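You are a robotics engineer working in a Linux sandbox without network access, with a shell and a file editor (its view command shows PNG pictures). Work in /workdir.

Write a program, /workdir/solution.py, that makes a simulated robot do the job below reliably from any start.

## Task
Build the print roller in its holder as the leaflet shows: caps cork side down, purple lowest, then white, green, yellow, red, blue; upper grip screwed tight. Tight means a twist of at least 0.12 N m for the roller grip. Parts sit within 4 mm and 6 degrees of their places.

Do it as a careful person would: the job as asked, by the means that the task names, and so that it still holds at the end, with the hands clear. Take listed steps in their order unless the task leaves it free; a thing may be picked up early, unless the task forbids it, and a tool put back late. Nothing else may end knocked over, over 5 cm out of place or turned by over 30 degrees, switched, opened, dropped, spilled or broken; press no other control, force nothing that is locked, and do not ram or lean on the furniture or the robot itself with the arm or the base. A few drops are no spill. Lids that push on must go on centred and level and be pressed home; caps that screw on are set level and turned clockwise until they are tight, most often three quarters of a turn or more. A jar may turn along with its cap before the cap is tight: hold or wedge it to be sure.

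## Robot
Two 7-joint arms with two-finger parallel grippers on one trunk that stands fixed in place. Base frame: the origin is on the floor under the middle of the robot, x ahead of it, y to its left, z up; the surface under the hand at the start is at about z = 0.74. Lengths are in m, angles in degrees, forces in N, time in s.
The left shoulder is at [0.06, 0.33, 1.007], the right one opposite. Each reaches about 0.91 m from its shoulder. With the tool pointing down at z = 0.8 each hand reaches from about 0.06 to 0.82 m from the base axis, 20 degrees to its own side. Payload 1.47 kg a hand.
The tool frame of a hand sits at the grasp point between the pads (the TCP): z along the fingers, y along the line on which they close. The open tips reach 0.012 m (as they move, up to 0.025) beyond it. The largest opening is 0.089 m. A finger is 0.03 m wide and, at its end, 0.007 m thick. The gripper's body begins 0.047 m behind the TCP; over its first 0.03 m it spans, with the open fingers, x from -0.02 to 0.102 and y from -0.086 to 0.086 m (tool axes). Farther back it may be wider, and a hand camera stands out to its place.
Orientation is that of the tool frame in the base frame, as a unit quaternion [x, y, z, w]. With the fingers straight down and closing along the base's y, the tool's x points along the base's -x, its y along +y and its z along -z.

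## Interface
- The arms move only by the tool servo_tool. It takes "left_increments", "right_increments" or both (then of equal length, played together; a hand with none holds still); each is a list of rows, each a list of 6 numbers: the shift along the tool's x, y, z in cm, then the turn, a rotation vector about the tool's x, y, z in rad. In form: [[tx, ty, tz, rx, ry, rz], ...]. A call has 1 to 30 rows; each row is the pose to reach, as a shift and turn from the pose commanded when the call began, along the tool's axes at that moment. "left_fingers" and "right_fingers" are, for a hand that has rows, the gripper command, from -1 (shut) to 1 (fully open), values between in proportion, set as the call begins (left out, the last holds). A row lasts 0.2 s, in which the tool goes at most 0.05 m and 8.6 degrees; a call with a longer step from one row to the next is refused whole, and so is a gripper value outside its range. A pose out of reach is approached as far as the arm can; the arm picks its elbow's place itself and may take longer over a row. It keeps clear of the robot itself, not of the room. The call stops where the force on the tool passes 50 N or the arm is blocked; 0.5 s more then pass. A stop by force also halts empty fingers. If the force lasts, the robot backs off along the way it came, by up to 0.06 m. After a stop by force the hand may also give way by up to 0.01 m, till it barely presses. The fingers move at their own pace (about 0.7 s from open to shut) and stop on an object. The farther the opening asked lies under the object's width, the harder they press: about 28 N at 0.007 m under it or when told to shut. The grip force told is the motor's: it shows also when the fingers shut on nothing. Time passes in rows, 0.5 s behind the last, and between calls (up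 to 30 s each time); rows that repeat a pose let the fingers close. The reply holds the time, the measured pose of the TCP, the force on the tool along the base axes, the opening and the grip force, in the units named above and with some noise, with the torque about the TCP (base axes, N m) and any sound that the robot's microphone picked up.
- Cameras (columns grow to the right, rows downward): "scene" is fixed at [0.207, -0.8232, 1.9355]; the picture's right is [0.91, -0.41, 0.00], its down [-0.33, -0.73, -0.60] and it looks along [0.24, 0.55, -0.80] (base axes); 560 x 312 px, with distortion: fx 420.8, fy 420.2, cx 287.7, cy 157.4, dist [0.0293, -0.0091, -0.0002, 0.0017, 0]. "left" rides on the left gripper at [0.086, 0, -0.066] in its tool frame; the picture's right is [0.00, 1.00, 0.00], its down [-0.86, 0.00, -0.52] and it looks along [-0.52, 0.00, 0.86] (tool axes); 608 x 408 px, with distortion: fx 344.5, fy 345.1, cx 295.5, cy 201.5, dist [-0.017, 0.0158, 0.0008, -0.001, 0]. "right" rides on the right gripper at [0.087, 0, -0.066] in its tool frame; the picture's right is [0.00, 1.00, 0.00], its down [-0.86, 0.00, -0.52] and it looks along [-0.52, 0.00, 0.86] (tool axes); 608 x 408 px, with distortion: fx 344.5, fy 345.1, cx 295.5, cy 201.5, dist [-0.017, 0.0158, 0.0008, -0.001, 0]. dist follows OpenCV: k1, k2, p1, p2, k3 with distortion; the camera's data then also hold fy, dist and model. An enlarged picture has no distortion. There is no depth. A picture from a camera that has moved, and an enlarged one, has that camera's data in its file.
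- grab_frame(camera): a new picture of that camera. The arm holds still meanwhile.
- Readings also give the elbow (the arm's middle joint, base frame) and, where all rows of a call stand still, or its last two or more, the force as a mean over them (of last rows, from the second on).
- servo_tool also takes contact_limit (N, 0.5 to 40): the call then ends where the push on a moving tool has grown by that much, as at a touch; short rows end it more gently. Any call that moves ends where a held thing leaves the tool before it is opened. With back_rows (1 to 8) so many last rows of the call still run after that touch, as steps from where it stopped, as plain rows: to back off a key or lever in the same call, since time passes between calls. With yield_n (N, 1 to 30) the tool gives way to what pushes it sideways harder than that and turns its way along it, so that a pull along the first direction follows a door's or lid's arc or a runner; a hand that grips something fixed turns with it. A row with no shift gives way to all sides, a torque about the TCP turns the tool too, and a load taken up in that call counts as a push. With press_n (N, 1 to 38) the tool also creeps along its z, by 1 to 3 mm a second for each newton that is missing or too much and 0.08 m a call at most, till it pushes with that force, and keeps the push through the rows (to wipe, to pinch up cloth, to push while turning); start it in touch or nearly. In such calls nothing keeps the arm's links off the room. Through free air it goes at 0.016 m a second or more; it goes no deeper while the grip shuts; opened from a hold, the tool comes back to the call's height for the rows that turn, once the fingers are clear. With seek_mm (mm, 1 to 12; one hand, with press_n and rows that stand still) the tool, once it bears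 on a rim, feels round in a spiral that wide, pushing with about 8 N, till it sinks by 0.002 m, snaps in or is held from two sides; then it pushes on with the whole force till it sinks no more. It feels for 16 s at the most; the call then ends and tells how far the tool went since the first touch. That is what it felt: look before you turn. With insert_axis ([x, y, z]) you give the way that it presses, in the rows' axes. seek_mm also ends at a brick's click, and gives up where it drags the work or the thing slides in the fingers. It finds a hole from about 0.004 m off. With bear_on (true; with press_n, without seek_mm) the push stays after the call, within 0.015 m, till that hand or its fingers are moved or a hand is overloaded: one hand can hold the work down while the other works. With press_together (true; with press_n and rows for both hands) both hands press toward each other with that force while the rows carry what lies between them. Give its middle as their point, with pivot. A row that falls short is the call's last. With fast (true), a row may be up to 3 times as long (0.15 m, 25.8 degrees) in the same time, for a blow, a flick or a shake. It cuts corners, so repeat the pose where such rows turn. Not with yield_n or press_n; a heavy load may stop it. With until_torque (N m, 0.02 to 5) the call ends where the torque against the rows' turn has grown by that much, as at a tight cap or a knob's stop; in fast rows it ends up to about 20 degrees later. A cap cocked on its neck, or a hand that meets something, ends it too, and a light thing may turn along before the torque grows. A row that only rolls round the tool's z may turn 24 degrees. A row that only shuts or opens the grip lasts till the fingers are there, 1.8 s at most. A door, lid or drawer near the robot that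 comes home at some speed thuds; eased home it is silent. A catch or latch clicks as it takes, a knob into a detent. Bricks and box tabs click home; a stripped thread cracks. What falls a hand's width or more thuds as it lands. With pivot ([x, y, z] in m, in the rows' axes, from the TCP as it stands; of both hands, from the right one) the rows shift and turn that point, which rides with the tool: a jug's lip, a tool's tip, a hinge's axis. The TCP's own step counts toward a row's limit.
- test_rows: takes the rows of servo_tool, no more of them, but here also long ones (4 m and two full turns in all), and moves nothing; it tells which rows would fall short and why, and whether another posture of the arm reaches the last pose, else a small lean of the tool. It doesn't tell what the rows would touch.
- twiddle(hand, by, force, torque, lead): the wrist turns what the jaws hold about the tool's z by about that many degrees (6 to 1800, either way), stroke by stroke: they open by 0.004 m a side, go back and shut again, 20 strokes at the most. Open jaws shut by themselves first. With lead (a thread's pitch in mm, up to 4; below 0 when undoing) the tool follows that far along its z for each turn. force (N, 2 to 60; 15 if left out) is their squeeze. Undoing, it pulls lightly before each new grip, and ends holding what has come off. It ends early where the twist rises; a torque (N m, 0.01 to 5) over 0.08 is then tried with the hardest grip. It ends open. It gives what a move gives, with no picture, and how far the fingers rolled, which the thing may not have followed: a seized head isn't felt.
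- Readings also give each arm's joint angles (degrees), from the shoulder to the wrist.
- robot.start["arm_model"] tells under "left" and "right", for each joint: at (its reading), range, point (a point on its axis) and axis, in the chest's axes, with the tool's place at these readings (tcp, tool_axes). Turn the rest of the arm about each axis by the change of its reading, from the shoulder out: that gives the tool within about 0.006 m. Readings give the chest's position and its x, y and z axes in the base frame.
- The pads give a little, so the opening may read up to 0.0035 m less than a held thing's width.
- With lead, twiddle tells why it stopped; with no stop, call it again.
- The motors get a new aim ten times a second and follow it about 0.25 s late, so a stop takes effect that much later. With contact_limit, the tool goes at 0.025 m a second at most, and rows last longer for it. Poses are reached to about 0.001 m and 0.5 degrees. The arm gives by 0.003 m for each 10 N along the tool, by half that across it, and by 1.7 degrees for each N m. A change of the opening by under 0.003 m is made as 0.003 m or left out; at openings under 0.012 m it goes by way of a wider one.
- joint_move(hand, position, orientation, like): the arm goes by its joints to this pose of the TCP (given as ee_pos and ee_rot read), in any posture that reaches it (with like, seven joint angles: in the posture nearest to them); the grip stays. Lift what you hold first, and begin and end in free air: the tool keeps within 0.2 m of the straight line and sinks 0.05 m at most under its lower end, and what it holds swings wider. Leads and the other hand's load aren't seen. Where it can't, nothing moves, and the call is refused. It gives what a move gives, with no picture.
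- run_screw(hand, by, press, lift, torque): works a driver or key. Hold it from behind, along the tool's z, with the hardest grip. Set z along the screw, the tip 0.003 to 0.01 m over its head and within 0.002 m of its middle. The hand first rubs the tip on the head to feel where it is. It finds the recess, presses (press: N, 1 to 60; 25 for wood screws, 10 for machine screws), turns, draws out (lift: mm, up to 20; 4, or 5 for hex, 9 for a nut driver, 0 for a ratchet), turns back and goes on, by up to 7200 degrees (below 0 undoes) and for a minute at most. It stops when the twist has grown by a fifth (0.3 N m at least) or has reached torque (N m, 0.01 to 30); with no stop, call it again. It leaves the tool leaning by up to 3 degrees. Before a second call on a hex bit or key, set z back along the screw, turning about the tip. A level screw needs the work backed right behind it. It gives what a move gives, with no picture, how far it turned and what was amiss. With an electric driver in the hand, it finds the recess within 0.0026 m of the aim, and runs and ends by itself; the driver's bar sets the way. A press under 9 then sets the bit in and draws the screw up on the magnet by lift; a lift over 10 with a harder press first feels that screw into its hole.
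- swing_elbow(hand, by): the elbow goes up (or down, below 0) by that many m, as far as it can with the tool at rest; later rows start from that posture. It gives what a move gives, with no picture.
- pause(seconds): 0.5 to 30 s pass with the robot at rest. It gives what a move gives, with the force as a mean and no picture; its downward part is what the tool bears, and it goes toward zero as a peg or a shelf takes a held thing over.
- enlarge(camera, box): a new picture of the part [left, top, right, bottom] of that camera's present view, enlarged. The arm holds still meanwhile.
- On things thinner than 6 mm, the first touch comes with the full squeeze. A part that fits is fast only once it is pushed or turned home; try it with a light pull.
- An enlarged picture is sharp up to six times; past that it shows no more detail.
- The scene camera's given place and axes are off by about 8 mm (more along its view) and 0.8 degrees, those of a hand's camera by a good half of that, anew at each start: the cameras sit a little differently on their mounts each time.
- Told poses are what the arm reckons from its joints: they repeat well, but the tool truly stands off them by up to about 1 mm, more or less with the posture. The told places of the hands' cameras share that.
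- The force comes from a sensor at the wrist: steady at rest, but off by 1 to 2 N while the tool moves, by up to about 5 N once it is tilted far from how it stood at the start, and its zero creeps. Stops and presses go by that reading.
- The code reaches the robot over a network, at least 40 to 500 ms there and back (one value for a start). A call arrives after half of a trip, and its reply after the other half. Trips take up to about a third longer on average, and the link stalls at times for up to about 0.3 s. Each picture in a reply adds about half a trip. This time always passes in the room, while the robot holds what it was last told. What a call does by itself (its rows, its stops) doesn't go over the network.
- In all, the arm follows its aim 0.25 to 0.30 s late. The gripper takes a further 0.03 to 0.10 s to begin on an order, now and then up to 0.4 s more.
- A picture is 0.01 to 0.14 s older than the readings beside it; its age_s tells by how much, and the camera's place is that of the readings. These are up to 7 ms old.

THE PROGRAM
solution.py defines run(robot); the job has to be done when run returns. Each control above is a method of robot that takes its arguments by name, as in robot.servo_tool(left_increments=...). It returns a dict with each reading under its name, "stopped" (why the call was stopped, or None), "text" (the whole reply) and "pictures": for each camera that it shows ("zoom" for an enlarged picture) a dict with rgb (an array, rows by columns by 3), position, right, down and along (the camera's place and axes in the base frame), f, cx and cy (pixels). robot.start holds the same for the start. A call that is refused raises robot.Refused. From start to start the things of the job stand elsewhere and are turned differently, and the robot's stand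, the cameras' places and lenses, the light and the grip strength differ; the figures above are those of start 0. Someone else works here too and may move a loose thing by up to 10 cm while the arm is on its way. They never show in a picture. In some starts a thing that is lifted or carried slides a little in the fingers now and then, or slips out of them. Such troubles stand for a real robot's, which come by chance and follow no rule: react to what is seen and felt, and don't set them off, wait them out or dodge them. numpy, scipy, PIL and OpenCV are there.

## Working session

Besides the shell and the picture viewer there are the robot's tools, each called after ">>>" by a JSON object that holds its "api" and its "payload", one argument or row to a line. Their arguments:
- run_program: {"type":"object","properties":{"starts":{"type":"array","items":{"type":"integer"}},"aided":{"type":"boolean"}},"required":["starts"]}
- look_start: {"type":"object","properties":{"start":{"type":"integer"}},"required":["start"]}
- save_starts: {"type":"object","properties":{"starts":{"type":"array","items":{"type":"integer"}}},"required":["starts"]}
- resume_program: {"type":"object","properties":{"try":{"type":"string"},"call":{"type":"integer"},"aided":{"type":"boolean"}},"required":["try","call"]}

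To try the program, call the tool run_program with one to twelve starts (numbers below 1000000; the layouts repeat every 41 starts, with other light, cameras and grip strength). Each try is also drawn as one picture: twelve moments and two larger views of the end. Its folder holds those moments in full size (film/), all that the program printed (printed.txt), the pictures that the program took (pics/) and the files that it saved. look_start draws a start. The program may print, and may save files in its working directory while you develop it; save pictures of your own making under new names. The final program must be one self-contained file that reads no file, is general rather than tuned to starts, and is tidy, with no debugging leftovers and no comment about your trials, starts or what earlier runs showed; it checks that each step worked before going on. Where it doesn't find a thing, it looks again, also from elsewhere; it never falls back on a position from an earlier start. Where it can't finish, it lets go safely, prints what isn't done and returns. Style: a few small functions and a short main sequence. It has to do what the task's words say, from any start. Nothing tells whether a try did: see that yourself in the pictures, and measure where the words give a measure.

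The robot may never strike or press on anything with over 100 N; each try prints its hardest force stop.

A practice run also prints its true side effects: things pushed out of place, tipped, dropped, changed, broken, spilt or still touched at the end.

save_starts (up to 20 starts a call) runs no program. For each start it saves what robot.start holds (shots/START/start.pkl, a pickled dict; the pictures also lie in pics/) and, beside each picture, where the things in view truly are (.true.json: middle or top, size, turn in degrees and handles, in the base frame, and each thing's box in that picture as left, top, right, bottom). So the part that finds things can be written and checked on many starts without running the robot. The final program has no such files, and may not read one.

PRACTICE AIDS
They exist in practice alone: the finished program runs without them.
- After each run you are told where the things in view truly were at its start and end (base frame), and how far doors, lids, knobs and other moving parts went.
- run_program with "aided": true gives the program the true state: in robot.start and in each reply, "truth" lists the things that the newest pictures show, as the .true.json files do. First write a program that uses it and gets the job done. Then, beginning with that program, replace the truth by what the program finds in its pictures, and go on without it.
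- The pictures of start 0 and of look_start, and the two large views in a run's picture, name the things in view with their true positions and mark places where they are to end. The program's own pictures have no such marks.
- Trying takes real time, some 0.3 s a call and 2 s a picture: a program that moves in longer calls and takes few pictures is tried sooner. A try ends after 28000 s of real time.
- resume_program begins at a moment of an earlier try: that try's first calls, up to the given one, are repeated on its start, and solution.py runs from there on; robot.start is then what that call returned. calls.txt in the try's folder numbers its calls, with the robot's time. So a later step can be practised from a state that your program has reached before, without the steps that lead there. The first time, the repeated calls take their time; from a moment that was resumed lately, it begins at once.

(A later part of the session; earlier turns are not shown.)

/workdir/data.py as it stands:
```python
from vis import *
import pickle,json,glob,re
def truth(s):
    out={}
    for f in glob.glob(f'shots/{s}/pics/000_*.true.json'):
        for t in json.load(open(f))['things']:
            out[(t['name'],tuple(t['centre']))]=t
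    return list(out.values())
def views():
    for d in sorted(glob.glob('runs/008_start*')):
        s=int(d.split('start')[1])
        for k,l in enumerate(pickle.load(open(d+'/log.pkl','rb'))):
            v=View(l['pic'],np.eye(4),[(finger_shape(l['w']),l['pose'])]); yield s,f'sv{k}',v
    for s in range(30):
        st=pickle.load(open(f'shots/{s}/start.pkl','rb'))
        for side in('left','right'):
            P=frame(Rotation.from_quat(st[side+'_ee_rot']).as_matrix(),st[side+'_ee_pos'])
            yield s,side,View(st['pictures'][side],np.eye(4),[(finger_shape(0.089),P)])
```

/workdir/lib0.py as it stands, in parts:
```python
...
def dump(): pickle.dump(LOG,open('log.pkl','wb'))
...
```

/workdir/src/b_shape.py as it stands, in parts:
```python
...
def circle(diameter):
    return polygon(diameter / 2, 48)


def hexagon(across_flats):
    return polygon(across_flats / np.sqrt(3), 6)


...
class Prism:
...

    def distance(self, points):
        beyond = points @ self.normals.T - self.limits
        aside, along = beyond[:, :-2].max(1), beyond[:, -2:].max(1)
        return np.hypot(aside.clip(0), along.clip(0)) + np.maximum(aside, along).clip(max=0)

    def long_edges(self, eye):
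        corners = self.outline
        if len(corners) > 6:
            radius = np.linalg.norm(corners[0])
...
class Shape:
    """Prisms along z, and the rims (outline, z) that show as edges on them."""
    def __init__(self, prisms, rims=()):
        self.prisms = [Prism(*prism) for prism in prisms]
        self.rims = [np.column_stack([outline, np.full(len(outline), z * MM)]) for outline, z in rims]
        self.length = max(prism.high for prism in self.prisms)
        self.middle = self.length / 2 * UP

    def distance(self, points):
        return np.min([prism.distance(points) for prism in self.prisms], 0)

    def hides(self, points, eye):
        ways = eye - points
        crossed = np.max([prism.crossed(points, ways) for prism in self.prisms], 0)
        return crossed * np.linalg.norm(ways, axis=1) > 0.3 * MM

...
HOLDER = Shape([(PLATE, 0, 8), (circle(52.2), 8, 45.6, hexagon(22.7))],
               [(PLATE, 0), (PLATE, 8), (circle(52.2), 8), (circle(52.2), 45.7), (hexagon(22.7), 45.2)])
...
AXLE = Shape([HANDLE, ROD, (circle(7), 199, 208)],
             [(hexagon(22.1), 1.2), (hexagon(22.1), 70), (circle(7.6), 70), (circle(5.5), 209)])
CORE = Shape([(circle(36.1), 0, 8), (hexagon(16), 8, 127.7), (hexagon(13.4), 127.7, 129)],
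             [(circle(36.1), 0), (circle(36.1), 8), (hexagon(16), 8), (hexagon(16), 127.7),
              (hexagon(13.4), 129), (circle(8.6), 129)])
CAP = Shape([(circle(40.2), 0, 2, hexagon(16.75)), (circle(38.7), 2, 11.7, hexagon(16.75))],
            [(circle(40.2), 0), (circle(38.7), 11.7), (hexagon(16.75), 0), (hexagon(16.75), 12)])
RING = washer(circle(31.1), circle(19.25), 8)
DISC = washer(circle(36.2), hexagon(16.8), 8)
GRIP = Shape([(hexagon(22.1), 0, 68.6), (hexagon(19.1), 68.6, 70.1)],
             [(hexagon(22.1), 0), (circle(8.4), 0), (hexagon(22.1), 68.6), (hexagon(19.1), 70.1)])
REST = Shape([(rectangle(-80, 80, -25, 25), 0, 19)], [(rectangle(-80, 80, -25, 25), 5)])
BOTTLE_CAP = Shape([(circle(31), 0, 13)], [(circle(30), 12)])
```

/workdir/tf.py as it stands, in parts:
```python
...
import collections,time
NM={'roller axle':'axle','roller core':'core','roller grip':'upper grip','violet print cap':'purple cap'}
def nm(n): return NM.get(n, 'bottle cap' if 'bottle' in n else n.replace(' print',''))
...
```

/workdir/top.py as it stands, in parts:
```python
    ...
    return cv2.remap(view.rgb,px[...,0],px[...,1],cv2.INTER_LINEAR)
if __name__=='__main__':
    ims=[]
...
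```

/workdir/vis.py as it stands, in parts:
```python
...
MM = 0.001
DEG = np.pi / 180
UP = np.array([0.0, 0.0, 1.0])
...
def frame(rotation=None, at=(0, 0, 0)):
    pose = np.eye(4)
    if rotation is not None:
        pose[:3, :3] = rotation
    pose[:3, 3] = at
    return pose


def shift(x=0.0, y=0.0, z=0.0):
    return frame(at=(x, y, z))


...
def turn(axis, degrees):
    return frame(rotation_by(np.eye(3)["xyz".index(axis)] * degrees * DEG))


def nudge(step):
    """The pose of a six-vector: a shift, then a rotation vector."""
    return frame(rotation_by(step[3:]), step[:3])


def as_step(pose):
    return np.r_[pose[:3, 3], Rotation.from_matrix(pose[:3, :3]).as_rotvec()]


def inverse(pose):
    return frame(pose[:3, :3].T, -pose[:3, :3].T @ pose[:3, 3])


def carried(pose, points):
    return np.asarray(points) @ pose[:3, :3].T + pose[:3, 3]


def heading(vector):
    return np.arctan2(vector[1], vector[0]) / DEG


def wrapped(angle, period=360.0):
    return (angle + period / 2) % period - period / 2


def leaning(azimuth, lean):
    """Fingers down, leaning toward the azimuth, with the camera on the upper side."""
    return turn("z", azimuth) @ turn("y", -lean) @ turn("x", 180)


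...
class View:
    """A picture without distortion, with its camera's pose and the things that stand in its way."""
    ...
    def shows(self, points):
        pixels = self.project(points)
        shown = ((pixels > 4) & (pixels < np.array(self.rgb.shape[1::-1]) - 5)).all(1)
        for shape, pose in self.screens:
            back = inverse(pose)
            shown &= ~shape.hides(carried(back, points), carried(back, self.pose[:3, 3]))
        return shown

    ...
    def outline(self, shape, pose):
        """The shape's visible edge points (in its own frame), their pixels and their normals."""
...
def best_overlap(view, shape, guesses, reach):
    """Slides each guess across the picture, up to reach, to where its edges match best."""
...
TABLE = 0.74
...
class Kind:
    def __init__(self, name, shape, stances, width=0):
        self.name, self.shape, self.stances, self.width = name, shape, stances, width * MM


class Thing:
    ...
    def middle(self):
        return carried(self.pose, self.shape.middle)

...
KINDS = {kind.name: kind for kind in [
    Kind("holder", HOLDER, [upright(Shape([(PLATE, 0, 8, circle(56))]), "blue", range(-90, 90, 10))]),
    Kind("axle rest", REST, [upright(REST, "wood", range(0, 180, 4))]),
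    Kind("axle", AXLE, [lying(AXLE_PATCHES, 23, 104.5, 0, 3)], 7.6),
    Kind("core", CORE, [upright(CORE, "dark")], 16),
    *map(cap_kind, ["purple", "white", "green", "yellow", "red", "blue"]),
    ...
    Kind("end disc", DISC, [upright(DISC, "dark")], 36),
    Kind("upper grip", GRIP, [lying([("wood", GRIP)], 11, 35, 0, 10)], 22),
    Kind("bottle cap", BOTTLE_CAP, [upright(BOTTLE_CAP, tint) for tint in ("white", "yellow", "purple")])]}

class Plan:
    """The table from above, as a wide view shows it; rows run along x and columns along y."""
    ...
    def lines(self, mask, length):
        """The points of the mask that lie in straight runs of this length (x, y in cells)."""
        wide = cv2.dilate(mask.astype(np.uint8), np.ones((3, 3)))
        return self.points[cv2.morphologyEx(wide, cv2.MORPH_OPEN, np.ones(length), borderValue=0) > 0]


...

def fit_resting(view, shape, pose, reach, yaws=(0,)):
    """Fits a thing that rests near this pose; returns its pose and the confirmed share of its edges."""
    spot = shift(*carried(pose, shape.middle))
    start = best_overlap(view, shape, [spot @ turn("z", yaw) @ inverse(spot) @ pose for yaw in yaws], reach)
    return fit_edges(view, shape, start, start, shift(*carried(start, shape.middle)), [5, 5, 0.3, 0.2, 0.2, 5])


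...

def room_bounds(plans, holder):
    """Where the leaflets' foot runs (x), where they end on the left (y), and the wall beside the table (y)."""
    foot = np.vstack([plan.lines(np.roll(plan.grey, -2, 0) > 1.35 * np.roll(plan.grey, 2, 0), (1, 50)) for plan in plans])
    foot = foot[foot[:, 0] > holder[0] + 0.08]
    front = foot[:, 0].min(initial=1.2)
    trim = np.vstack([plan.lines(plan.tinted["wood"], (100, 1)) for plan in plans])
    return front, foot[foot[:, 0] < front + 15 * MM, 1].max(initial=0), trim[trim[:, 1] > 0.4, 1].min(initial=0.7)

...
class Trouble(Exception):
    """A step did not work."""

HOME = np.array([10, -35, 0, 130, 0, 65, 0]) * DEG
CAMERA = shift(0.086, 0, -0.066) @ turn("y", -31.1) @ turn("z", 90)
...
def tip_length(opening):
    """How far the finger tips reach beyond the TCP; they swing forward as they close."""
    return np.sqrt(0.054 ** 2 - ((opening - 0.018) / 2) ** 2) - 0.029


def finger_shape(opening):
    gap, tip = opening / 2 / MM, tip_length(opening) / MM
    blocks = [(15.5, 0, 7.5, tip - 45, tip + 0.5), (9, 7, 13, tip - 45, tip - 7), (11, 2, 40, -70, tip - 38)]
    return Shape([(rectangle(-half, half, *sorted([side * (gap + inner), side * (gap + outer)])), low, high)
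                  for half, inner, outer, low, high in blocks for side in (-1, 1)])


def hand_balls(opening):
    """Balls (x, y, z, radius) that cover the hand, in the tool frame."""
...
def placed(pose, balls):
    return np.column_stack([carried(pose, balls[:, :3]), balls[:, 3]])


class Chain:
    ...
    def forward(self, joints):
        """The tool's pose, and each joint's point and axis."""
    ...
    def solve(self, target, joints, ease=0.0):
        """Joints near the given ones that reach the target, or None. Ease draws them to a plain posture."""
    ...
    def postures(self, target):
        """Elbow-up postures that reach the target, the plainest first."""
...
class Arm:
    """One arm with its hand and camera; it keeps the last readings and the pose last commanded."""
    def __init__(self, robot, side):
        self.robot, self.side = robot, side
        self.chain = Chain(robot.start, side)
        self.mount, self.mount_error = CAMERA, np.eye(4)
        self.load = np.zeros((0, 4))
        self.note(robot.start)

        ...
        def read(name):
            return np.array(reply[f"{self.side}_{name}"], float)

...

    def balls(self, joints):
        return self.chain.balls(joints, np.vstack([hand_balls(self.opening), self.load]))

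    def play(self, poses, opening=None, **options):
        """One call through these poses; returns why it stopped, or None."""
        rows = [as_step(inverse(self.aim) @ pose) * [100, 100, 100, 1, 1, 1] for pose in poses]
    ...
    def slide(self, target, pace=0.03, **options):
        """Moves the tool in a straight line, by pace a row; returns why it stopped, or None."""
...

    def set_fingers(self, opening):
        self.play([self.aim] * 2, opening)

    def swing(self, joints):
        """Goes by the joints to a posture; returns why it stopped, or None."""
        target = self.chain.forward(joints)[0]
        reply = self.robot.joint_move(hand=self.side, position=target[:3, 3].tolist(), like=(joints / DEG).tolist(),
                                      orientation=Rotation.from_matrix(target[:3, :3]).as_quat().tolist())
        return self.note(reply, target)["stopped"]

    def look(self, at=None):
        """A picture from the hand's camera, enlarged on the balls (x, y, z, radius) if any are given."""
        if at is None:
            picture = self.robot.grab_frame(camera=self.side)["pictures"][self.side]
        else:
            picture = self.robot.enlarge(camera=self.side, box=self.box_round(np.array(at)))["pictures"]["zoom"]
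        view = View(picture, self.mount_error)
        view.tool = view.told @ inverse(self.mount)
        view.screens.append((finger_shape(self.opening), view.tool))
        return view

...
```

View /workdir/v/a.png

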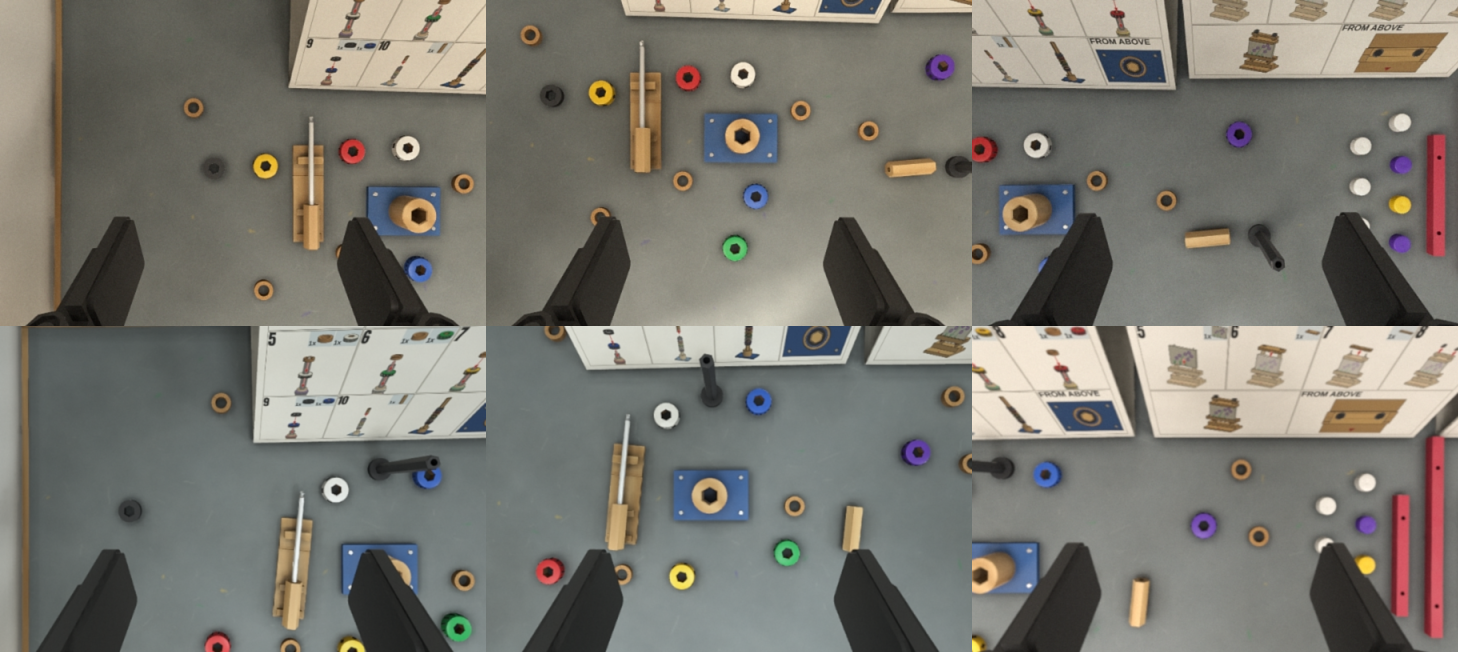

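```bash
cd /workdir; python3 - <<'E'
s=open('src/d_find.py').read()
s=s[:s.index('def room_bounds')]+'''def leaflet_foot(plans, holder):
    """Points (x, y) on the leaflets' lower edges: long, sharp steps from the table to white."""
    steps = [plan.lines(np.roll(plan.grey, -2, 0) > 1.3 * np.roll(plan.grey, 2, 0).clip(np.median(plan.grey)), (1, 30))
             for plan in plans]
    points = np.vstack(steps)[:, :2]
    points = np.unique(points[points[:, 0] > holder.middle[0] + 0.14].round(2), axis=0)
    return points[points[:, 0] < points[:, 0].min(initial=9) + 0.05]


def wall_side(plans):
    """The y of the wooden trim where the table meets the wall on the left."""
    trim = np.vstack([plan.lines(plan.tinted["wood"], (100, 1)) for plan in plans])[:, 1]
    return trim[trim > 0.42].min(initial=0.68)
'''
s=s.replace('''    def distance(self, points):
        return self.shape.distance(carried(inverse(self.pose), points))
''','''    def distance(self, points):
        return self.shape.distance(carried(inverse(self.pose), points))

    def balls(self, low=0.0, high=None):
        """Balls (x, y, z, radius) that cover the thing between these heights on its axis."""
        heights = np.linspace(low, high or self.shape.length, int(self.shape.length / 0.02) + 2)
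        return np.column_stack([carried(self.pose, np.outer(heights, UP)), np.full(len(heights), self.shape.radius)])
''')
open('src/d_find.py','w').write(s)
s=open('src/b_shape.py').read()
s=s.replace('''        self.middle = self.length / 2 * UP
''','''        self.radius = max(np.linalg.norm(prism.outline, axis=1).max() for prism in self.prisms)
        self.middle = self.length / 2 * UP
''')
open('src/b_shape.py','w').write(s)
s=open('src/e_arm.py').read()
s=s.replace("HOME = np.array([10, -35, 0, 130, 0, 65, 0]) * DEG","HOME = np.array([3, -42, 0, 136, 0, 66, 0]) * DEG")
s=s.replace('''        self.load = np.zeros((0, 4))
''','''        self.held, self.in_hand = None, None
''')
s=s.replace('''    def balls(self, joints):
        return self.chain.balls(joints, np.vstack([hand_balls(self.opening), self.load]))
''','''    def balls(self, joints):
        """Balls that cover the forearm, the hand and what it holds."""
        load = [Thing(self.held.kind, self.in_hand).balls()] if self.held else []
        return self.chain.balls(joints, np.vstack([hand_balls(self.opening)] + load))
''')
s=s.replace('''    def look(self, at=None):
        """A picture from the hand's camera, enlarged on the balls (x, y, z, radius) if any are given."""''','''    def look(self, at=None, screens=()):
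        """A picture from the hand's camera, enlarged on the balls (x, y, z, radius) if any are given."""''')
s=s.replace('''        view = View(picture, self.mount_error)
        view.tool = view.told @ inverse(self.mount)
        view.screens.append((finger_shape(self.opening), view.tool))
''','''        view = View(picture, self.mount_error, screens)
        view.tool = view.told @ inverse(self.mount)
        view.screens.append(Thing(Kind("fingers", finger_shape(self.opening)), view.tool))
''')
s=s.replace('''    def set_fingers(self, opening):''','''    def settle(self, target):
        """Comes down on the target from above, and again until the readings agree with it."""
        for _ in range(5):
            self.slide(shift(z=8 * MM) @ target)
            self.slide(target, pace=5 * MM)
            if np.linalg.norm((self.pose - target)[:2, 3]) < 0.45 * MM:
                return
            self.aim = frame(self.aim[:3, :3], self.pose[:3, 3])

    def set_fingers(self, opening):''')
open('src/e_arm.py','w').write(s)
s=open('src/d_find.py').read()
s=s.replace("def __init__(self, name, shape, stances, width=0):","def __init__(self, name, shape, stances=(), width=0):")
open('src/d_find.py','w').write(s)
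s=open('src/c_view.py').read()
s=s.replace('''        for shape, pose in self.screens:
            back = inverse(pose)
            shown &= ~shape.hides(''','''        for thing in self.screens:
            back = inverse(thing.pose)
            shown &= ~thing.shape.hides(''')
open('src/c_view.py','w').write(s)
s=open('data.py').read()
s=s.replace("[(finger_shape(l['w']),l['pose'])]","[Thing(Kind('f',finger_shape(l['w'])),l['pose'])]").replace("[(finger_shape(0.089),P)]","[Thing(Kind('f',finger_shape(0.089)),P)]")
open('data.py','w').write(s)
E
cat > src/f_bench.py <<'E'


# ---------------------------------------------------------------- the bench: what stands where, and moving about it

SURVEY = [(0.56, 0.03), (0.68, 0.28), (0.46, 0.28)]
WIDER_SURVEY = [(0.38, 0.1), (0.72, 0.1), (0.74, 0.33), (0.5, 0.36)]


class Bench:
    def __init__(self, robot):
        self.arms = [Arm(robot, "left"), Arm(robot, "right")]
        self.loose, self.built = [], []
        self.floor = TABLE + CORE.length  # until the first survey, anything may stand up to this height
        self.foot, self.wall = np.zeros((0, 2)), 0.46

    def clearance(self, balls, ignore=()):
        """The least gap between the balls and the room or its things."""
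        points, radii = balls[:, :3], balls[:, 3]
        x, y, z = points.T
        leaflets = np.maximum(0.85 * (self.foot[:, :1] + 0.6 * (z - TABLE) - x), abs(self.foot[:, 1:] - y) - 5 * MM)
        gaps = [z - self.floor + 3 * MM, self.wall - y, leaflets.min(0, initial=9)]
        for thing in self.loose + self.built:
            bounds = np.linalg.norm(points - thing.middle, axis=1) - thing.shape.length / 2 - thing.shape.radius
            if thing not in ignore and (bounds - radii).min() < 0.03:
                gaps.append(thing.distance(points))
        return (np.min(gaps, 0) - radii).min()

    def passable(self, arm, route):
        """Whether the straight ways in joint space between these postures are free."""
        ends = [self.clearance(arm.balls(route[k])) for k in (0, -1)]
        for leg, (first, last) in enumerate(zip(route, route[1:])):
            for share in np.linspace(0, 1, int(abs(last - first).max() * 40) + 2):
                least = min([0.02] + [gap + way * 0.04 for gap, way in zip(ends, (leg + share, len(route) - 1 - leg - share))])
                if self.clearance(arm.balls(first + share * (last - first))) < least - 6 * MM:
                    return False
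        return True

    def travel(self, arm, goal):
        """Takes the arm to a posture by the lowest free route, with the other arm out of the way."""
        for other in self.arms:
            if other is not arm and goal is not HOME and abs(other.joints - HOME).max() > 15 * DEG:
                self.travel(other, HOME)
        for via, height in itertools.product(([], [HOME]), (0, 0.86, 0.93, 1.0, 1.07, 1.14)):
            stops = [raised(arm, arm.joints, height), *via, raised(arm, goal, height), goal]
            route = [arm.joints] + [stop for stop, before in zip(stops, [arm.joints] + stops) if stop is not before]
            if self.passable(arm, route):
                for stop in route[1:]:
                    stopped = arm.swing(stop)
                    if stopped:
                        raise Trouble(f"the {arm.side} arm was stopped on its way: {stopped}")
                return
        raise Trouble(f"the {arm.side} arm has no free way")

    def posture(self, arm, poses, ignore=(), opening=None):
        """Joints for the first pose, from which the tool can slide through the others; or None."""
        hand = hand_balls(opening or arm.opening)
        for first in itertools.islice(arm.chain.postures(poses[0]), 2):
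            joints = first
            for pose in poses:
                joints = arm.chain.solve(pose, joints)
                if joints is None or self.clearance(arm.chain.balls(joints, hand), ignore) < 2 * MM:
                    break
            else:
                return first
        return None

    def views_from(self, arm, places):
        """Wide views straight down from these places (x, and y toward the arm's own side)."""
        for x, y in places:
            joints = self.posture(arm, [shift(x, y * np.sign(arm.chain.shoulder[1]), 1.09) @ leaning(0, 31)])
            if joints is not None:
                self.travel(arm, joints)
                yield arm.look(screens=self.built)

    def survey(self, names, places=SURVEY):
        """Looks the table over for the named parts and for what else stands on it."""
        plans = [Plan(view) for arm in self.arms for view in self.views_from(arm, places)]
        if self.floor > TABLE:
            self.floor, self.foot, self.wall = TABLE, leaflet_foot(plans, self.built[0]), wall_side(plans)
        found = []
        for name, kind in KINDS.items():
            count = {"axle rest": 1, "bottle cap": 9}.get(name, names.count(name))
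            found += spot(plans, kind, count, self.built[:1] + found) if count else []
        self.loose = found


def raised(arm, joints, height):
    """The posture with the tool lifted to this height, and drawn in as far as that needs."""
    pose = arm.chain.forward(joints)[0]
    inward = (arm.chain.shoulder - pose[:3, 3]) * [1, 1, 0]
    for share in (0, 0.07, 0.15) if pose[2, 3] < height - 0.02 else ():
        lifted = arm.chain.solve(shift(*inward * share) @ shift(z=height - pose[2, 3]) @ pose, joints)
        if lifted is not None:
            return lifted
    return joints


def calibrate(bench, arm):
    """Finds the holder, and from its looks on several sides how the hand's camera truly sits."""
    sightings = (spot([Plan(view)], KINDS["holder"], 1, []) for view in bench.views_from(arm, SURVEY + WIDER_SURVEY))
    holder = next(itertools.chain.from_iterable(sightings), None)
    if holder is None:
        raise Trouble("the holder is not in sight")
    top, views, seen, mounts = carried(holder.pose, HOLDER.length * UP), [], [], []
    for aside, lean in ((-45, 12), (45, 12), (35, 50), (0, 31), (-35, 50)):
        tool = leaning(heading(top - arm.chain.shoulder) + aside, lean)
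        eye = top - (tool @ CAMERA)[:3, :3] @ [0, -0.03, 0.26]
        joints = bench.posture(arm, [shift(*eye - (tool @ CAMERA)[:3, 3]) @ tool])
        if joints is not None:
            bench.travel(arm, joints)
            view = arm.look(holder.balls())
            pose = best_overlap(view, HOLDER, [holder.pose], 15 * MM)
            for _ in range(3):
                pose, share = fit_edges(view, HOLDER, pose, pose, pose, [8, 8, 8, 2, 2, 2])
            if share > 0.55:
                views.append(view)
                seen.append(inverse(view.pose) @ pose)
                mounts.append(as_step(inverse(CAMERA) @ inverse(arm.pose) @ view.told))
    if len(views) < 3:
        raise Trouble(f"the {arm.side} camera does not show the holder well")

    def stand(values):
        return holder.pose @ nudge(np.r_[values[6:9], 0, 0, values[9]])

    def misses(values):
        steps = [as_step(inverse(stand(values)) @ view.told @ nudge(values[:6]) @ pose) for view, pose in zip(views, seen)]
        return np.r_[(np.array(steps) / np.repeat([0.5 * MM, 0.1 * DEG], 3)).ravel(),
                     values[:6] / np.repeat([5 * MM, 0.5 * DEG], 3), (stand(values)[2, 3] - TABLE) / (0.5 * MM)]

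    values = least_squares(misses, np.zeros(10), x_scale=MM, loss="soft_l1").x
    arm.mount, arm.mount_error = CAMERA @ nudge(np.mean(mounts, 0)), nudge(values[:6])
    bench.built = [Thing(holder.kind, stand(values))]
E
cat > src/g_hand.py <<'E'


# ---------------------------------------------------------------- taking things up

def pinch(spot, azimuth, lean, depth, width):
    """The tool's pose with the pads on both sides of the spot, and their lowest corner depth below it."""
    slope, side = np.tan(max(abs(lean), 1) * DEG), 1 if lean >= 0 else -1
    back = min(15 * MM, depth / 2 * (1 / slope - slope))
    corner = shift(*spot) @ turn("z", azimuth) @ shift(-side * back, 0, -depth)
    return corner @ leaning(0, lean) @ shift(side * 15 * MM, 0, -tip_length(width))


def grasps(thing):
    """The ways to take a thing as it rests: a cost, and the tool's pose."""
    shape, axis = thing.shape, thing.pose[:3, 2]
    low = TABLE + 1.8 * MM
    if shape.length < 0.02:
        height, azimuths, leans = shape.length / 2, range(0, 360, 15), (40, 47, 32, 54, 24, 15)
    elif abs(axis[2]) > 0.7:
        height = shape.length - 12 * MM if axis[2] > 0 else 12 * MM
        low = carried(thing.pose, height * UP)[2] - 20 * MM
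        azimuths = heading(thing.pose[:3, 0]) + np.arange(0, 360, 60)
        leans = (0,) if shape is GRIP else (30, 20, 40, 50, 10)
    elif shape is AXLE:
        height, azimuths, leans = 100 * MM, [heading(axis)], (-15, -8, -22, 0)
        low = max(low, carried(thing.pose, height * UP)[2] - 11 * MM)
    else:
        height, azimuths, leans = 0.68 * shape.length, [heading(axis), heading(-axis)], (0, 15, -15, 30, -25, 45, 55)
    spot = carried(thing.pose, height * UP)
    for (rank, lean), azimuth in itertools.product(enumerate(leans), azimuths):
        yield rank, pinch(spot, azimuth, lean, spot[2] - low, thing.kind.width)


def facing(tool):
    """The heading of the side that the camera is on or, with the camera below, of the fingers."""
    return heading(tool[:3, 0] + tool[:3, 2] * (1 if tool[2, 0] > 0 else 3))


def twist_cost(arm, tool):
    return abs(wrapped(facing(tool) - heading(tool[:3, 3] - arm.chain.shoulder))) / 25


def aside_from(tool, back, aside, up):
    """The tool's pose moved away from its camera's side, along its closing line, and up (mm)."""
    across = np.cross(tool[:3, 1], UP)
    return shift(*(back * across / np.linalg.norm(across) + aside * tool[:3, 1] + up * UP) * MM) @ tool


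def spread_for(thing):
    """The opening with which the fingers pass over a thing."""
    return thing.kind.width + 16 * MM


def plan_pick(bench, thing, can_place):
    """The best arm and grasp after which can_place(arm, in_hand) holds, with the posture to look from."""
    opening, options = spread_for(thing), []
    ignore = [thing] + [other for other in bench.loose if other.shape is REST and thing.shape is AXLE]
    for rank, tool in grasps(thing):
        fingers = placed(tool, hand_balls(opening))
        gap = bench.clearance(fingers, ignore)
        crowding = max(0, 8 * MM - min(gap + 9 * MM, bench.clearance(fingers[fingers[:, 2] > 0], ignore))) / MM
        if gap > 2 * MM:
            options += [(rank + crowding + twist_cost(arm, tool) + 15 * np.linalg.norm(tool[:3, 3] - arm.chain.shoulder),
                         arm, tool) for arm in bench.arms]
    for _, arm, tool in sorted(options, key=lambda option: option[0]):
        joints = bench.posture(arm, [aside_from(tool, 20, 0, 55), shift(z=0.05) @ tool, tool], ignore, opening)
        if joints is not None and can_place(arm, inverse(tool) @ thing.pose):
            return arm, tool, joints
    return None


def pick(bench, thing, arm, tool, joints):
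    """Looks at the thing from close by, closes on it and lifts it."""
    bench.travel(arm, joints)
    arm.set_fingers(spread_for(thing))
    view = arm.look(thing.balls() + [0, 0, 0, 12 * MM], bench.built)
    yaws = range(-30, 30, 6) if thing.shape in (CAP, DISC, CORE) else (-3, 0, 3)
    thing.pose, share = fit_resting(view, thing.shape, thing.pose, 10 * MM, yaws)
    if share < 0.45:
        raise Trouble(f"the {thing.kind.name} is not where it was")
    tool = min((pose for _, pose in grasps(thing)), key=lambda pose: np.linalg.norm(as_step(inverse(tool) @ pose)[3:]))
    arm.slide(shift(z=30 * MM) @ tool)
    if arm.slide(tool, pace=4 * MM, contact_limit=4):
        arm.slide(shift(z=0.05) @ arm.pose)
        raise Trouble(f"the fingers touched something beside the {thing.kind.name}")
    arm.set_fingers(thing.kind.width - 9 * MM)
    bench.loose.remove(thing)
    arm.held, arm.in_hand = thing, inverse(arm.pose) @ thing.pose
    arm.in_hand[1, 3] -= carried(arm.in_hand, thing.shape.middle)[1]
    arm.slide(shift(z=0.05) @ arm.aim, pace=0.01)
    check_hold(arm)


def check_hold(arm):
    if not -5 * MM < arm.opening - arm.held.kind.width < 5 * MM:
        raise Trouble(f"the {arm.held.kind.name} is not in the fingers")


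def let_go(arm):
    """Opens the fingers and draws them back along their own line."""
    arm.set_fingers(spread_for(arm.held))
    arm.held = None
    arm.slide(arm.aim @ shift(z=-0.09), pace=0.015)


def see_held(arm, view):
    """Measures how the thing sits in the fingers."""
    shape, expected = arm.held.shape, view.tool @ arm.in_hand
    pads = view.tool @ shift(z=15 * MM)
    guesses = [pads @ turn("y", tilt) @ inverse(pads) @ expected for tilt in (0, -4, 4)]
    start = best_overlap(view, shape, guesses, 5 * MM)
    pose, share = fit_edges(view, shape, start, expected, pads, [2, 1, 2, 1, 3, 2])
    if share < 0.4:
        raise Trouble(f"the {arm.held.kind.name} does not show in the fingers")
    arm.in_hand, arm.held.pose = inverse(view.tool) @ pose, pose


# ---------------------------------------------------------------- putting them on

def seat_for(bench, kind):
    """What the part goes on, and how high on that its lower end comes to rest."""
    if kind.shape is AXLE:
        return bench.built[0], 8 * MM
    if kind.shape in (CORE, GRIP):
        return bench.built[1], (70 if kind.shape is CORE else 199) * MM
    return bench.built[2], 8 * MM + sum(round(part.shape.length, 3) for part in bench.built[3:])


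def entries(bench, kind):
    """The part's poses just over the top of what is built, in each turn that fits."""
    base = seat_for(bench, kind)[0]
    top = max(carried(part.pose, part.shape.length * UP)[2] for part in bench.built)
    over = base.pose @ shift(z=top - base.pose[2, 3] + 3 * MM)
    return [over @ turn("z", yaw) for yaw in range(0, 360, 20 if kind.shape in (RING, GRIP) else 60)]


def plan_entry(bench, arm, kind, in_hand):
    """The posture from which to look at the part and its place, or None."""
    base, height = seat_for(bench, kind)
    for entry in sorted(entries(bench, kind), key=lambda entry: twist_cost(arm, entry @ inverse(in_hand))):
        tool = entry @ inverse(in_hand)
        sunk = shift(z=base.pose[2, 3] + height - entry[2, 3]) @ tool
        joints = bench.posture(arm, [aside_from(tool, 25, 40 * np.sign(-arm.chain.shoulder[1]), 12), tool, sunk,
                                     sunk @ shift(z=-0.09)], bench.built, kind.width)
        if joints is not None:
            return joints
    return None


def see_base(bench, base, view):
    """Measures where the top of the holder, axle or core is; the last two have play in the socket."""
    socket = shift(*carried(bench.built[0].pose, 27 * MM * UP))
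    upright = shift(*socket[:2, 3], base.pose[2, 3]) @ turn("z", heading(base.pose[:3, 0]))
    view.screens += [part for part in bench.built if part is not base and part.shape is not HOLDER]
    yaws = range(-30, 30, 5) if base.shape is CORE else (0,)
    top = Shape.top_of(base.shape)
    start = best_overlap(view, top, [upright @ turn("z", yaw) for yaw in yaws], 5 * MM)
    spread = [2, 2, 0.5, 0.1, 0.1, 0.3] if base.shape is HOLDER else [1, 1, 0.3, 0.7, 0.7, 10]
    expected = shift(*upright[:3, 3] - start[:3, 3]) @ start
    base.pose, share = fit_edges(view, top, start, expected, socket, spread)
    if share < 0.3:
        raise Trouble(f"the {base.kind.name} does not show in its place")


def line_up(bench, arm):
    """Brings the held part just over its place, measured in one picture; returns the tool's pose there."""
    kind = arm.held.kind
    base = seat_for(bench, kind)[0]
    joints = plan_entry(bench, arm, kind, arm.in_hand)
    if joints is None:
        raise Trouble(f"the {kind.name} cannot be brought over its place")
    bench.travel(arm, joints)
    check_hold(arm)
    arm.held.pose = arm.pose @ arm.in_hand
    ends = np.vstack([arm.held.balls(high=min(0.07, kind.shape.length)), base.balls(low=base.shape.length - 0.02)])
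    view = arm.look(ends + [0, 0, 0, 5 * MM])
    see_held(arm, view)
    view.screens.append(arm.held)
    see_base(bench, base, view)
    entry = max(entries(bench, kind), key=lambda pose: pose[:3, 0] @ arm.held.pose[:3, 0])
    tool = entry @ inverse(arm.in_hand)
    arm.settle(tool)
    return tool


def put_on(bench, arm):
    """Lowers the held part on to its seat, or as far as the hand clears the rod, and lets it go."""
    part = arm.held
    base, height = seat_for(bench, part.kind)
    for _ in range(4):
        line_up(bench, arm)
        tool, down = arm.aim, -base.pose[:3, 2]
        level = carried(inverse(base.pose), (tool @ arm.in_hand)[:3, 3])[2]
        mouth, depth = level - base.shape.length, level - height - MM
        while bench.clearance(placed(shift(*down * depth) @ tool, hand_balls(arm.opening))[ABOVE_PADS]) < 5 * MM:
            depth -= 2 * MM
        if not arm.slide(shift(*down * min(depth, mouth + 10 * MM)) @ tool, pace=1.5 * MM, contact_limit=4):
            break
        arm.slide(shift(z=5 * MM) @ tool, pace=0.01)
    else:
        raise Trouble(f"the {part.kind.name} does not go on")
    arm.slide(shift(*down * depth) @ tool, pace=5 * MM, contact_limit=6)
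    part.pose = shift(*down * (level - height)) @ tool @ arm.in_hand
    let_go(arm)
    bench.built.append(part)
E
python3 - <<'E'
s=open('/workdir/src/g_hand.py').read()
s=s.replace("    top = Shape.top_of(base.shape)\n","    top = TOPS[base.shape]\n")
s=s.replace("placed(shift(*down * depth) @ tool, hand_balls(arm.opening))[ABOVE_PADS]) < 5 * MM","placed(shift(*down * depth) @ tool, body)) < 5 * MM")
s=s.replace('''    base, height = seat_for(bench, part.kind)
    for _ in range(4):''','''    base, height = seat_for(bench, part.kind)
    body = np.array([ball for ball in hand_balls(arm.opening) if ball[2] < -0.04])
    for _ in range(4):''')
s=s.replace('''        fingers = placed(tool, hand_balls(opening))
        gap = bench.clearance(fingers, ignore)
        crowding = max(0, 8 * MM - min(gap + 9 * MM, bench.clearance(fingers[fingers[:, 2] > 0], ignore))) / MM
        if gap > 2 * MM:
''','''        gap = bench.clearance(placed(tool, hand_balls(opening)), ignore)
        crowding = max(0, 9 * MM - gap) / MM
        if gap > 2 * MM:
''')
open('/workdir/src/g_hand.py','w').write(s)
s=open('/workdir/src/f_bench.py').read()
s=s.replace("gaps = [z - self.floor + 3 * MM, self.wall","above = z - self.floor + np.where(radii < 5 * MM, 8 * MM, 0)  # finger tips may skim the table\n        gaps = [above, self.wall")
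open('/workdir/src/f_bench.py','w').write(s)
s=open('/workdir/src/b_shape.py').read()
s+='''TOPS = {HOLDER: HOLDER,
        AXLE: Shape([(circle(7.6), 150, 199), (circle(7), 199, 208)], [(circle(7), 207), (circle(5.5), 209)]),
        CORE: Shape([(hexagon(16), 100, 127.7), (hexagon(13.4), 127.7, 129)],
                    [(hexagon(16), 127.7), (hexagon(13.4), 129), (circle(8.6), 129)])}
'''
open('/workdir/src/b_shape.py','w').write(s)
E
cat > src/h_main.py <<'E'


# ---------------------------------------------------------------- the job

ORDER = ["axle", "core", "purple cap", "cork ring", "white cap", "cork ring", "green cap", "cork ring", "yellow cap",
         "cork ring", "red cap", "cork ring", "blue cap", "end disc", "upper grip"]


def add_part(bench, name):
    things = [thing for thing in bench.loose if thing.kind.name == name]
    for thing in sorted(things, key=lambda thing: np.linalg.norm(thing.middle - bench.built[0].middle)):
        way = plan_pick(bench, thing, lambda arm, in_hand: plan_entry(bench, arm, thing.kind, in_hand) is not None)
        if way:
            pick(bench, thing, *way)
            put_on(bench, way[0])
            return
    raise Trouble(f"no way to the {name}")


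def run(robot):
    bench = Bench(robot)
    for arm in bench.arms:
        arm.swing(HOME)
    for arm in bench.arms:
        calibrate(bench, arm)
    bench.survey(ORDER)
    for name in ORDER[:-1]:
        add_part(bench, name)
E
cat > dev.py <<'E'


# ================= development suffix
import pickle, time, sys, traceback
np.set_printoptions(precision=1, suppress=True, linewidth=200)
LOG = []
STATE = dict(n=0, robot=None, t=0)
def _st(pose): return as_step(pose) / np.repeat([MM, DEG], 3)
_fit = fit_edges
def fit_edges(view, shape, start, expected, pivot, spread):
    pose, share = _fit(view, shape, start, expected, pivot, spread)
    who = sys._getframe(1).f_code.co_name
    if who == 'fit_resting': who = sys._getframe(2).f_code.co_name
    if who not in ('spot',):
        if who != 'calibrate':
            print(f'   fit {who} #{view.n} share {share:.2f}', _st(inverse(pivot) @ pose @ inverse(expected) @ pivot))
        im = np.ascontiguousarray(getattr(view, 'drawn', view.rgb[:, :, ::-1]).copy())
        for p in view.outline(shape, pose)[1]:
            cv2.circle(im, (int(p[0] * 8), int(p[1] * 8)), 7, (255, 0, 255), -1, cv2.LINE_AA, 3)
        view.drawn = im
        cv2.imwrite(f'fit_{view.n:03d}.jpg', im)
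        LOG.append(dict(who=who, n=view.n, shape=next((k for k, v in globals().items() if v is shape), None), start=start, expected=expected, pivot=pivot, spread=spread, pose=pose, share=share))
    return pose, share
_look = Arm.look
def look(self, at=None, screens=()):
    view = _look(self, at, screens)
    view.n = STATE['n']
    LOG.append(dict(who='look', n=view.n, side=self.side, pose=view.pose, told=view.told, tool=view.tool, opening=self.opening, zoom=at is not None,
                    held=self.held and (self.held.kind.name, self.in_hand.copy()), built=[(t.kind.name, t.pose.copy()) for t in STATE['bench'].built]))
    return view
Arm.look = look
class Spy:
    def __init__(s, robot): s.robot = robot; s.start = robot.start
    def __getattr__(s, name):
        f = getattr(s.robot, name)
        if name == 'Refused': return f
        def call(**kw):
            r = f(**kw); STATE['n'] += 1
            STATE['t'] = r.get('time_s', STATE['t'])
            if r.get('stopped') or 'sound' in r['text'] or 'hear' in r['text']:
                print('  !', STATE['n'], name, r.get('stopped'), [l for l in r['text'].split('\n') if 'sound' in l or 'hear' in l])
            if 'truth' in r: STATE['truth'] = r['truth']
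            return r
        return call
def trace(name, info=lambda r, *a, **k: ''):
    owner, attr = (globals()[name.split('.')[0]], name.split('.')[1]) if '.' in name else (None, name)
    f = getattr(owner, attr) if owner else globals()[attr]
    def g(*a, **k):
        n0, c0 = STATE['n'], time.process_time()
        try: r = f(*a, **k)
        except Exception as e:
            print(f'{name} [{n0}-{STATE["n"]}] RAISED {e!r}'); raise
        print(f'{name} [{n0}-{STATE["n"]}] t={STATE["t"]:.0f} cpu={time.process_time() - c0:.1f}', info(r, *a, **k))
        return r
    setattr(owner, attr, g) if owner else globals().__setitem__(attr, g)
def _tl(t): return f'az {facing(t):.0f} lean {np.degrees(np.arccos(-t[2, 2])) * np.sign(t[2, 0]):.0f}'
_init = Bench.__init__
def init(self, robot): STATE['bench'] = self; _init(self, robot)
Bench.__init__ = init
trace('calibrate', lambda r, b, a: (_st(a.mount_error), _st(inverse(CAMERA) @ a.mount), _st(b.built[0].pose)))
trace('Bench.survey', lambda r, b, *a, **k: ' '.join(f'{t.kind.name[:6]}({t.middle[0]:.3f},{t.middle[1]:.3f}|{t.worth:.2f})' for t in b.loose if t.shape is not BOTTLE_CAP) + f' foot {b.foot.min(0, initial=9) * 1000} {b.foot.max(0, initial=0) * 1000} wall {b.wall:.3f}')
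trace('plan_pick', lambda r, b, t, *a: (t.kind.name, r and (r[0].side, _tl(r[1]), r[2] / DEG)))
trace('pick', lambda r, b, t, arm, *a: (t.middle * 1000, f'opening {arm.opening * 1000:.1f}'))
trace('line_up', lambda r, b, arm: (_tl(r), arm.joints / DEG, _st(inverse(r) @ arm.pose)))
trace('put_on')
_run = run
def run(robot):
    try: _run(Spy(robot))
    except Exception: print(traceback.format_exc()[-700:])
    pickle.dump(LOG, open('log.pkl', 'wb'))
E
cat > mk.sh <<'E'
#!/bin/bash
cd /workdir; cat src/*.py > vis.py; cat vis.py dev.py $1 > solution.py; python3 -c "import solution"
E
chmod +x mk.sh; ./mk.sh
cat > tplan.py <<'E'
# offline check of the planners on the true layouts
from vis import *
import pickle,sys,time
from data import truth
np.set_printoptions(precision=0,suppress=True,linewidth=200)
NM={'roller axle':'axle','roller core':'core','roller grip':'upper grip','violet print cap':'purple cap'}
def nm(n): return NM.get(n, 'bottle cap' if 'bottle' in n else n.replace(' print',''))
class R: pass
def world(s,hx,hy):
    r=R(); r.start=pickle.load(open(f'shots/{s}/start.pkl','rb'))
    b=Bench(r); b.floor=TABLE; b.wall=hy+0.56
    b.foot=np.array([(hx+0.195,y) for y in np.arange(hy-0.6,hy+0.2,0.01)])
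    b.built=[Thing(KINDS['holder'],shift(hx,hy,TABLE))]
    for t in truth(s):
        k=KINDS[nm(t['name'])]; st=k.stances[0]
        yaw=t['yaw']+(180 if k.shape is AXLE else 90 if k.shape is REST else 0 if k.shape is GRIP else 30)
        b.loose.append(Thing(k,shift(*t['centre'][:2],TABLE)@turn('z',yaw)@st.pose))
    for a in b.arms: a.joints=HOME
    return b
def tl(t): return f'{facing(t):.0f}/{np.degrees(np.arccos(-t[2, 2])) * np.sign(t[2, 0]):.0f}'
if __name__=='__main__':
  for s,hx,hy in ((0,.638,.005),(1,.588,.055),(2,.638,.105),(3,.588,-.045),(4,.638,.005),(5,.588,.055),(6,.588,.055)):
    b=world(s,hx,hy); print(s,end=' '); t0=time.time()
    for name in ORDER[:-1]:
        th=[t for t in b.loose if t.kind.name==name][0]
        way=plan_pick(b,th,lambda arm,ih:plan_entry(b,arm,th.kind,ih) is not None)
        if way:
            a=way[0]; q=plan_entry(b,a,th.kind,inverse(way[1])@th.pose)
            print(name[:3],a.side[0],tl(way[1]),tl(a.chain.forward(q)[0]),q/DEG if name=='axle' else '',end='; ')
        else: print(name,'NONE',end='; ')
        base,h=seat_for(b,th.kind); b.loose.remove(th); th.pose=base.pose@shift(z=h); b.built.append(th)
    print(round(time.time()-t0))
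E
python3 tplan.py
```

```text
0 axl l 8/-15 -30/75 [ 18.  36.   5. 131.  -8. -62.  -1.]; cor r 6/30 60/30 ; pur r 15/40 47/40 ; cor r 15/40 32/40 ; whi l 15/40 -18/40 ; cor l -0/40 -37/40 ; gre r 15/40 1/40 ; cor r -0/40 23/40 ; yel l -15/40 -48/40 ; cor l -15/40 -37/40 ; red l -0/40 -3/40 ; cor r -0/40 40/40 ; blu r -0/40 31/40 ; end r 45/40 22/40 ; 1
1 axl l 4/-15 -30/75 [ 12.  31.   5. 144. -13. -70.  -1.]; cor r -13/30 60/30 ; pur r -0/40 17/40 ; cor r 30/40 36/40 ; whi l -0/40 -45/40 ; cor l -0/40 -21/40 ; gre r 15/40 26/40 ; cor r 15/40 42/40 ; yel l -30/40 -14/40 ; cor l -0/40 -32/40 ; red l -45/40 -30/40 ; cor r 30/40 31/40 ; blu r 30/40 53/40 ; end l -0/40 -43/40 ; 1
2 axl l 19/-15 -30/75 [ -0.  34.   7. 136. -25. -64.   1.]; cor r -6/30 60/30 ; pur r 15/40 45/40 ; cor r 60/40 43/40 ; whi l 15/40 -24/40 ; cor l -0/40 -30/40 ; gre r 15/40 15/40 ; cor r 30/40 43/40 ; yel l -0/40 -28/40 ; cor l -0/40 -21/40 ; red l -30/40 -42/40 ; cor r 15/40 46/40 ; blu r 30/40 32/40 ; end l -0/40 -35/40 ; 1
3 axl l 11/-15 -30/75 [ 28.  34.   6. 136.   5. -65.  -5.]; cor r -6/30 0/30 ; pur r 15/40 45/40 ; cor l -30/40 -43/40 ; whi l -0/40 -61/40 ; cor l -0/40 -31/40 ; gre r 15/40 10/40 ; cor r -0/40 31/40 ; yel l -30/40 -49/40 ; cor l 15/40 -31/40 ; red l -15/40 -35/40 ; cor r 15/40 36/40 ; blu l -15/40 -60/40 ; end l -0/40 -53/40 ; 1
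4 axl l 1/-15 -30/75 [ 18.  36.   5. 131.  -8. -62.  -1.]; cor r 5/30 60/30 ; pur r -0/40 17/40 ; cor r 15/40 40/40 ; whi l -75/40 -3/40 ; cor l -0/40 -22/40 ; gre l -45/40 -28/40 ; cor r 30/40 21/40 ; yel l -45/40 -28/40 ; cor l -15/40 -39/40 ; red l -30/40 -16/40 ; cor l -15/40 -23/40 ; blu r 30/40 45/40 ; end l -0/40 -50/40 ; 1
5 axl l -5/-15 -30/75 [ 12.  31.   5. 144. -13. -70.  -1.]; cor l -43/30 -0/30 ; pur r -0/40 25/40 ; cor r -0/40 38/40 ; whi l -15/40 -18/40 ; cor l -15/40 -18/40 ; gre r 30/40 14/40 ; cor r -0/40 45/40 ; yel l -30/40 -44/40 ; cor l -15/40 -18/40 ; red l -0/40 -56/40 ; cor r 30/40 41/40 ; blu r 30/40 49/40 ; end l 15/40 -43/40 ; 1
6 axl l 6/-15 30/75 [ 46.  21.   7. 123. -88.  76. 143.]; cor l 1/30 -0/30 ; pur r 30/40 39/40 ; cor l -15/40 -34/40 ; whi l -0/40 -30/40 ; cor l -15/40 -19/40 ; gre r 15/40 31/40 ; cor r -0/40 36/40 ; yel l -45/40 -51/40 ; cor r 45/40 34/40 ; red l -0/40 -46/40 ; cor r 15/40 42/40 ; blu r -0/40 33/40 ; end l -30/47 -15/47 ; 1
```

>>> {"api": "run_program", "payload": {
  "starts": [0],
  "aided": true
}}

```text
start 0: the program ran to its end; ended at 26 s after 14 calls; force stops 0; side effects: none; picture: runs/009_start0/film.png
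truly, at the start (base frame, m): roller axle middle [0.689, 0.174, 0.763], turned -172.0 degrees; roller core middle [0.74, -0.429, 0.804], turned -24.0 degrees; violet print cap middle [0.608, -0.146, 0.746], turned 178.0 degrees; cork ring middle [0.585, -0.209, 0.744], turned -7.0 degrees; white print cap middle [0.528, 0.395, 0.746], turned -57.0 degrees; cork ring middle [0.702, 0.414, 0.744], turned 147.0 degrees; green print cap middle [0.711, -0.215, 0.746], turned 104.0 degrees; cork ring middle [0.801, -0.308, 0.744], turned 147.0 degrees; yellow print cap middle [0.514, 0.152, 0.746], turned -117.0 degrees; cork ring middle [0.48, 0.249, 0.744], turned 12.0 degrees; red print cap middle [0.68, 0.29, 0.746], turned 93.0 degrees; cork ring middle [0.807, -0.41, 0.744], turned -110.0 degrees; blue print cap middle [0.537, -0.362, 0.746], turned 179.0 degrees; end disc middle [0.751, -0.023, 0.744], turned -7.0 degrees; roller grip middle [0.614, -0.44, 0.751], turned -76.0 degrees; axle rest middle [0.669, 0.171, 0.749], turned -82.0 degrees
truly, at the end (base frame, m): roller axle middle [0.689, 0.174, 0.763], turned -172.0 degrees; roller core middle [0.74, -0.429, 0.804], turned -24.0 degrees; violet print cap middle [0.608, -0.146, 0.746], turned 178.0 degrees; cork ring middle [0.585, -0.209, 0.744], turned -7.0 degrees; white print cap middle [0.528, 0.395, 0.746], turned -57.0 degrees; cork ring middle [0.702, 0.414, 0.744], turned 147.0 degrees; green print cap middle [0.711, -0.215, 0.746], turned 104.0 degrees; cork ring middle [0.801, -0.308, 0.744], turned 147.0 degrees; yellow print cap middle [0.514, 0.152, 0.746], turned -117.0 degrees; cork ring middle [0.48, 0.249, 0.744], turned 12.0 degrees; red print cap middle [0.68, 0.29, 0.746], turned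 93.0 degrees; cork ring middle [0.807, -0.41, 0.744], turned -110.0 degrees; blue print cap middle [0.537, -0.362, 0.746], turned 179.0 degrees; end disc middle [0.751, -0.023, 0.744], turned -7.0 degrees; roller grip middle [0.614, -0.44, 0.751], turned -76.0 degrees; axle rest middle [0.669, 0.171, 0.749], turned -82.0 degrees
calibrate [2-14] RAISED Trouble('the left camera does not show the holder well')
Traceback (most recent call last):
  File "solution.py", line 1112, in run
    try: _run(Spy(robot))
         ~~~~^^^^^^^^^^^^
  File "solution.py", line 1041, in run
    calibrate(bench, arm)
    ~~~~~~~~~^^^^^^^^^^^^
  File "solution.py", line 1094, in g
    try: r = f(*a, **k)
             ~^^^^^^^^^
  File "solution.py", line 799, in calibrate
    raise Trouble(f"the {arm.side} camera does not show the holder well")
<run_path>.Trouble: the left camera does not show the holder well
```

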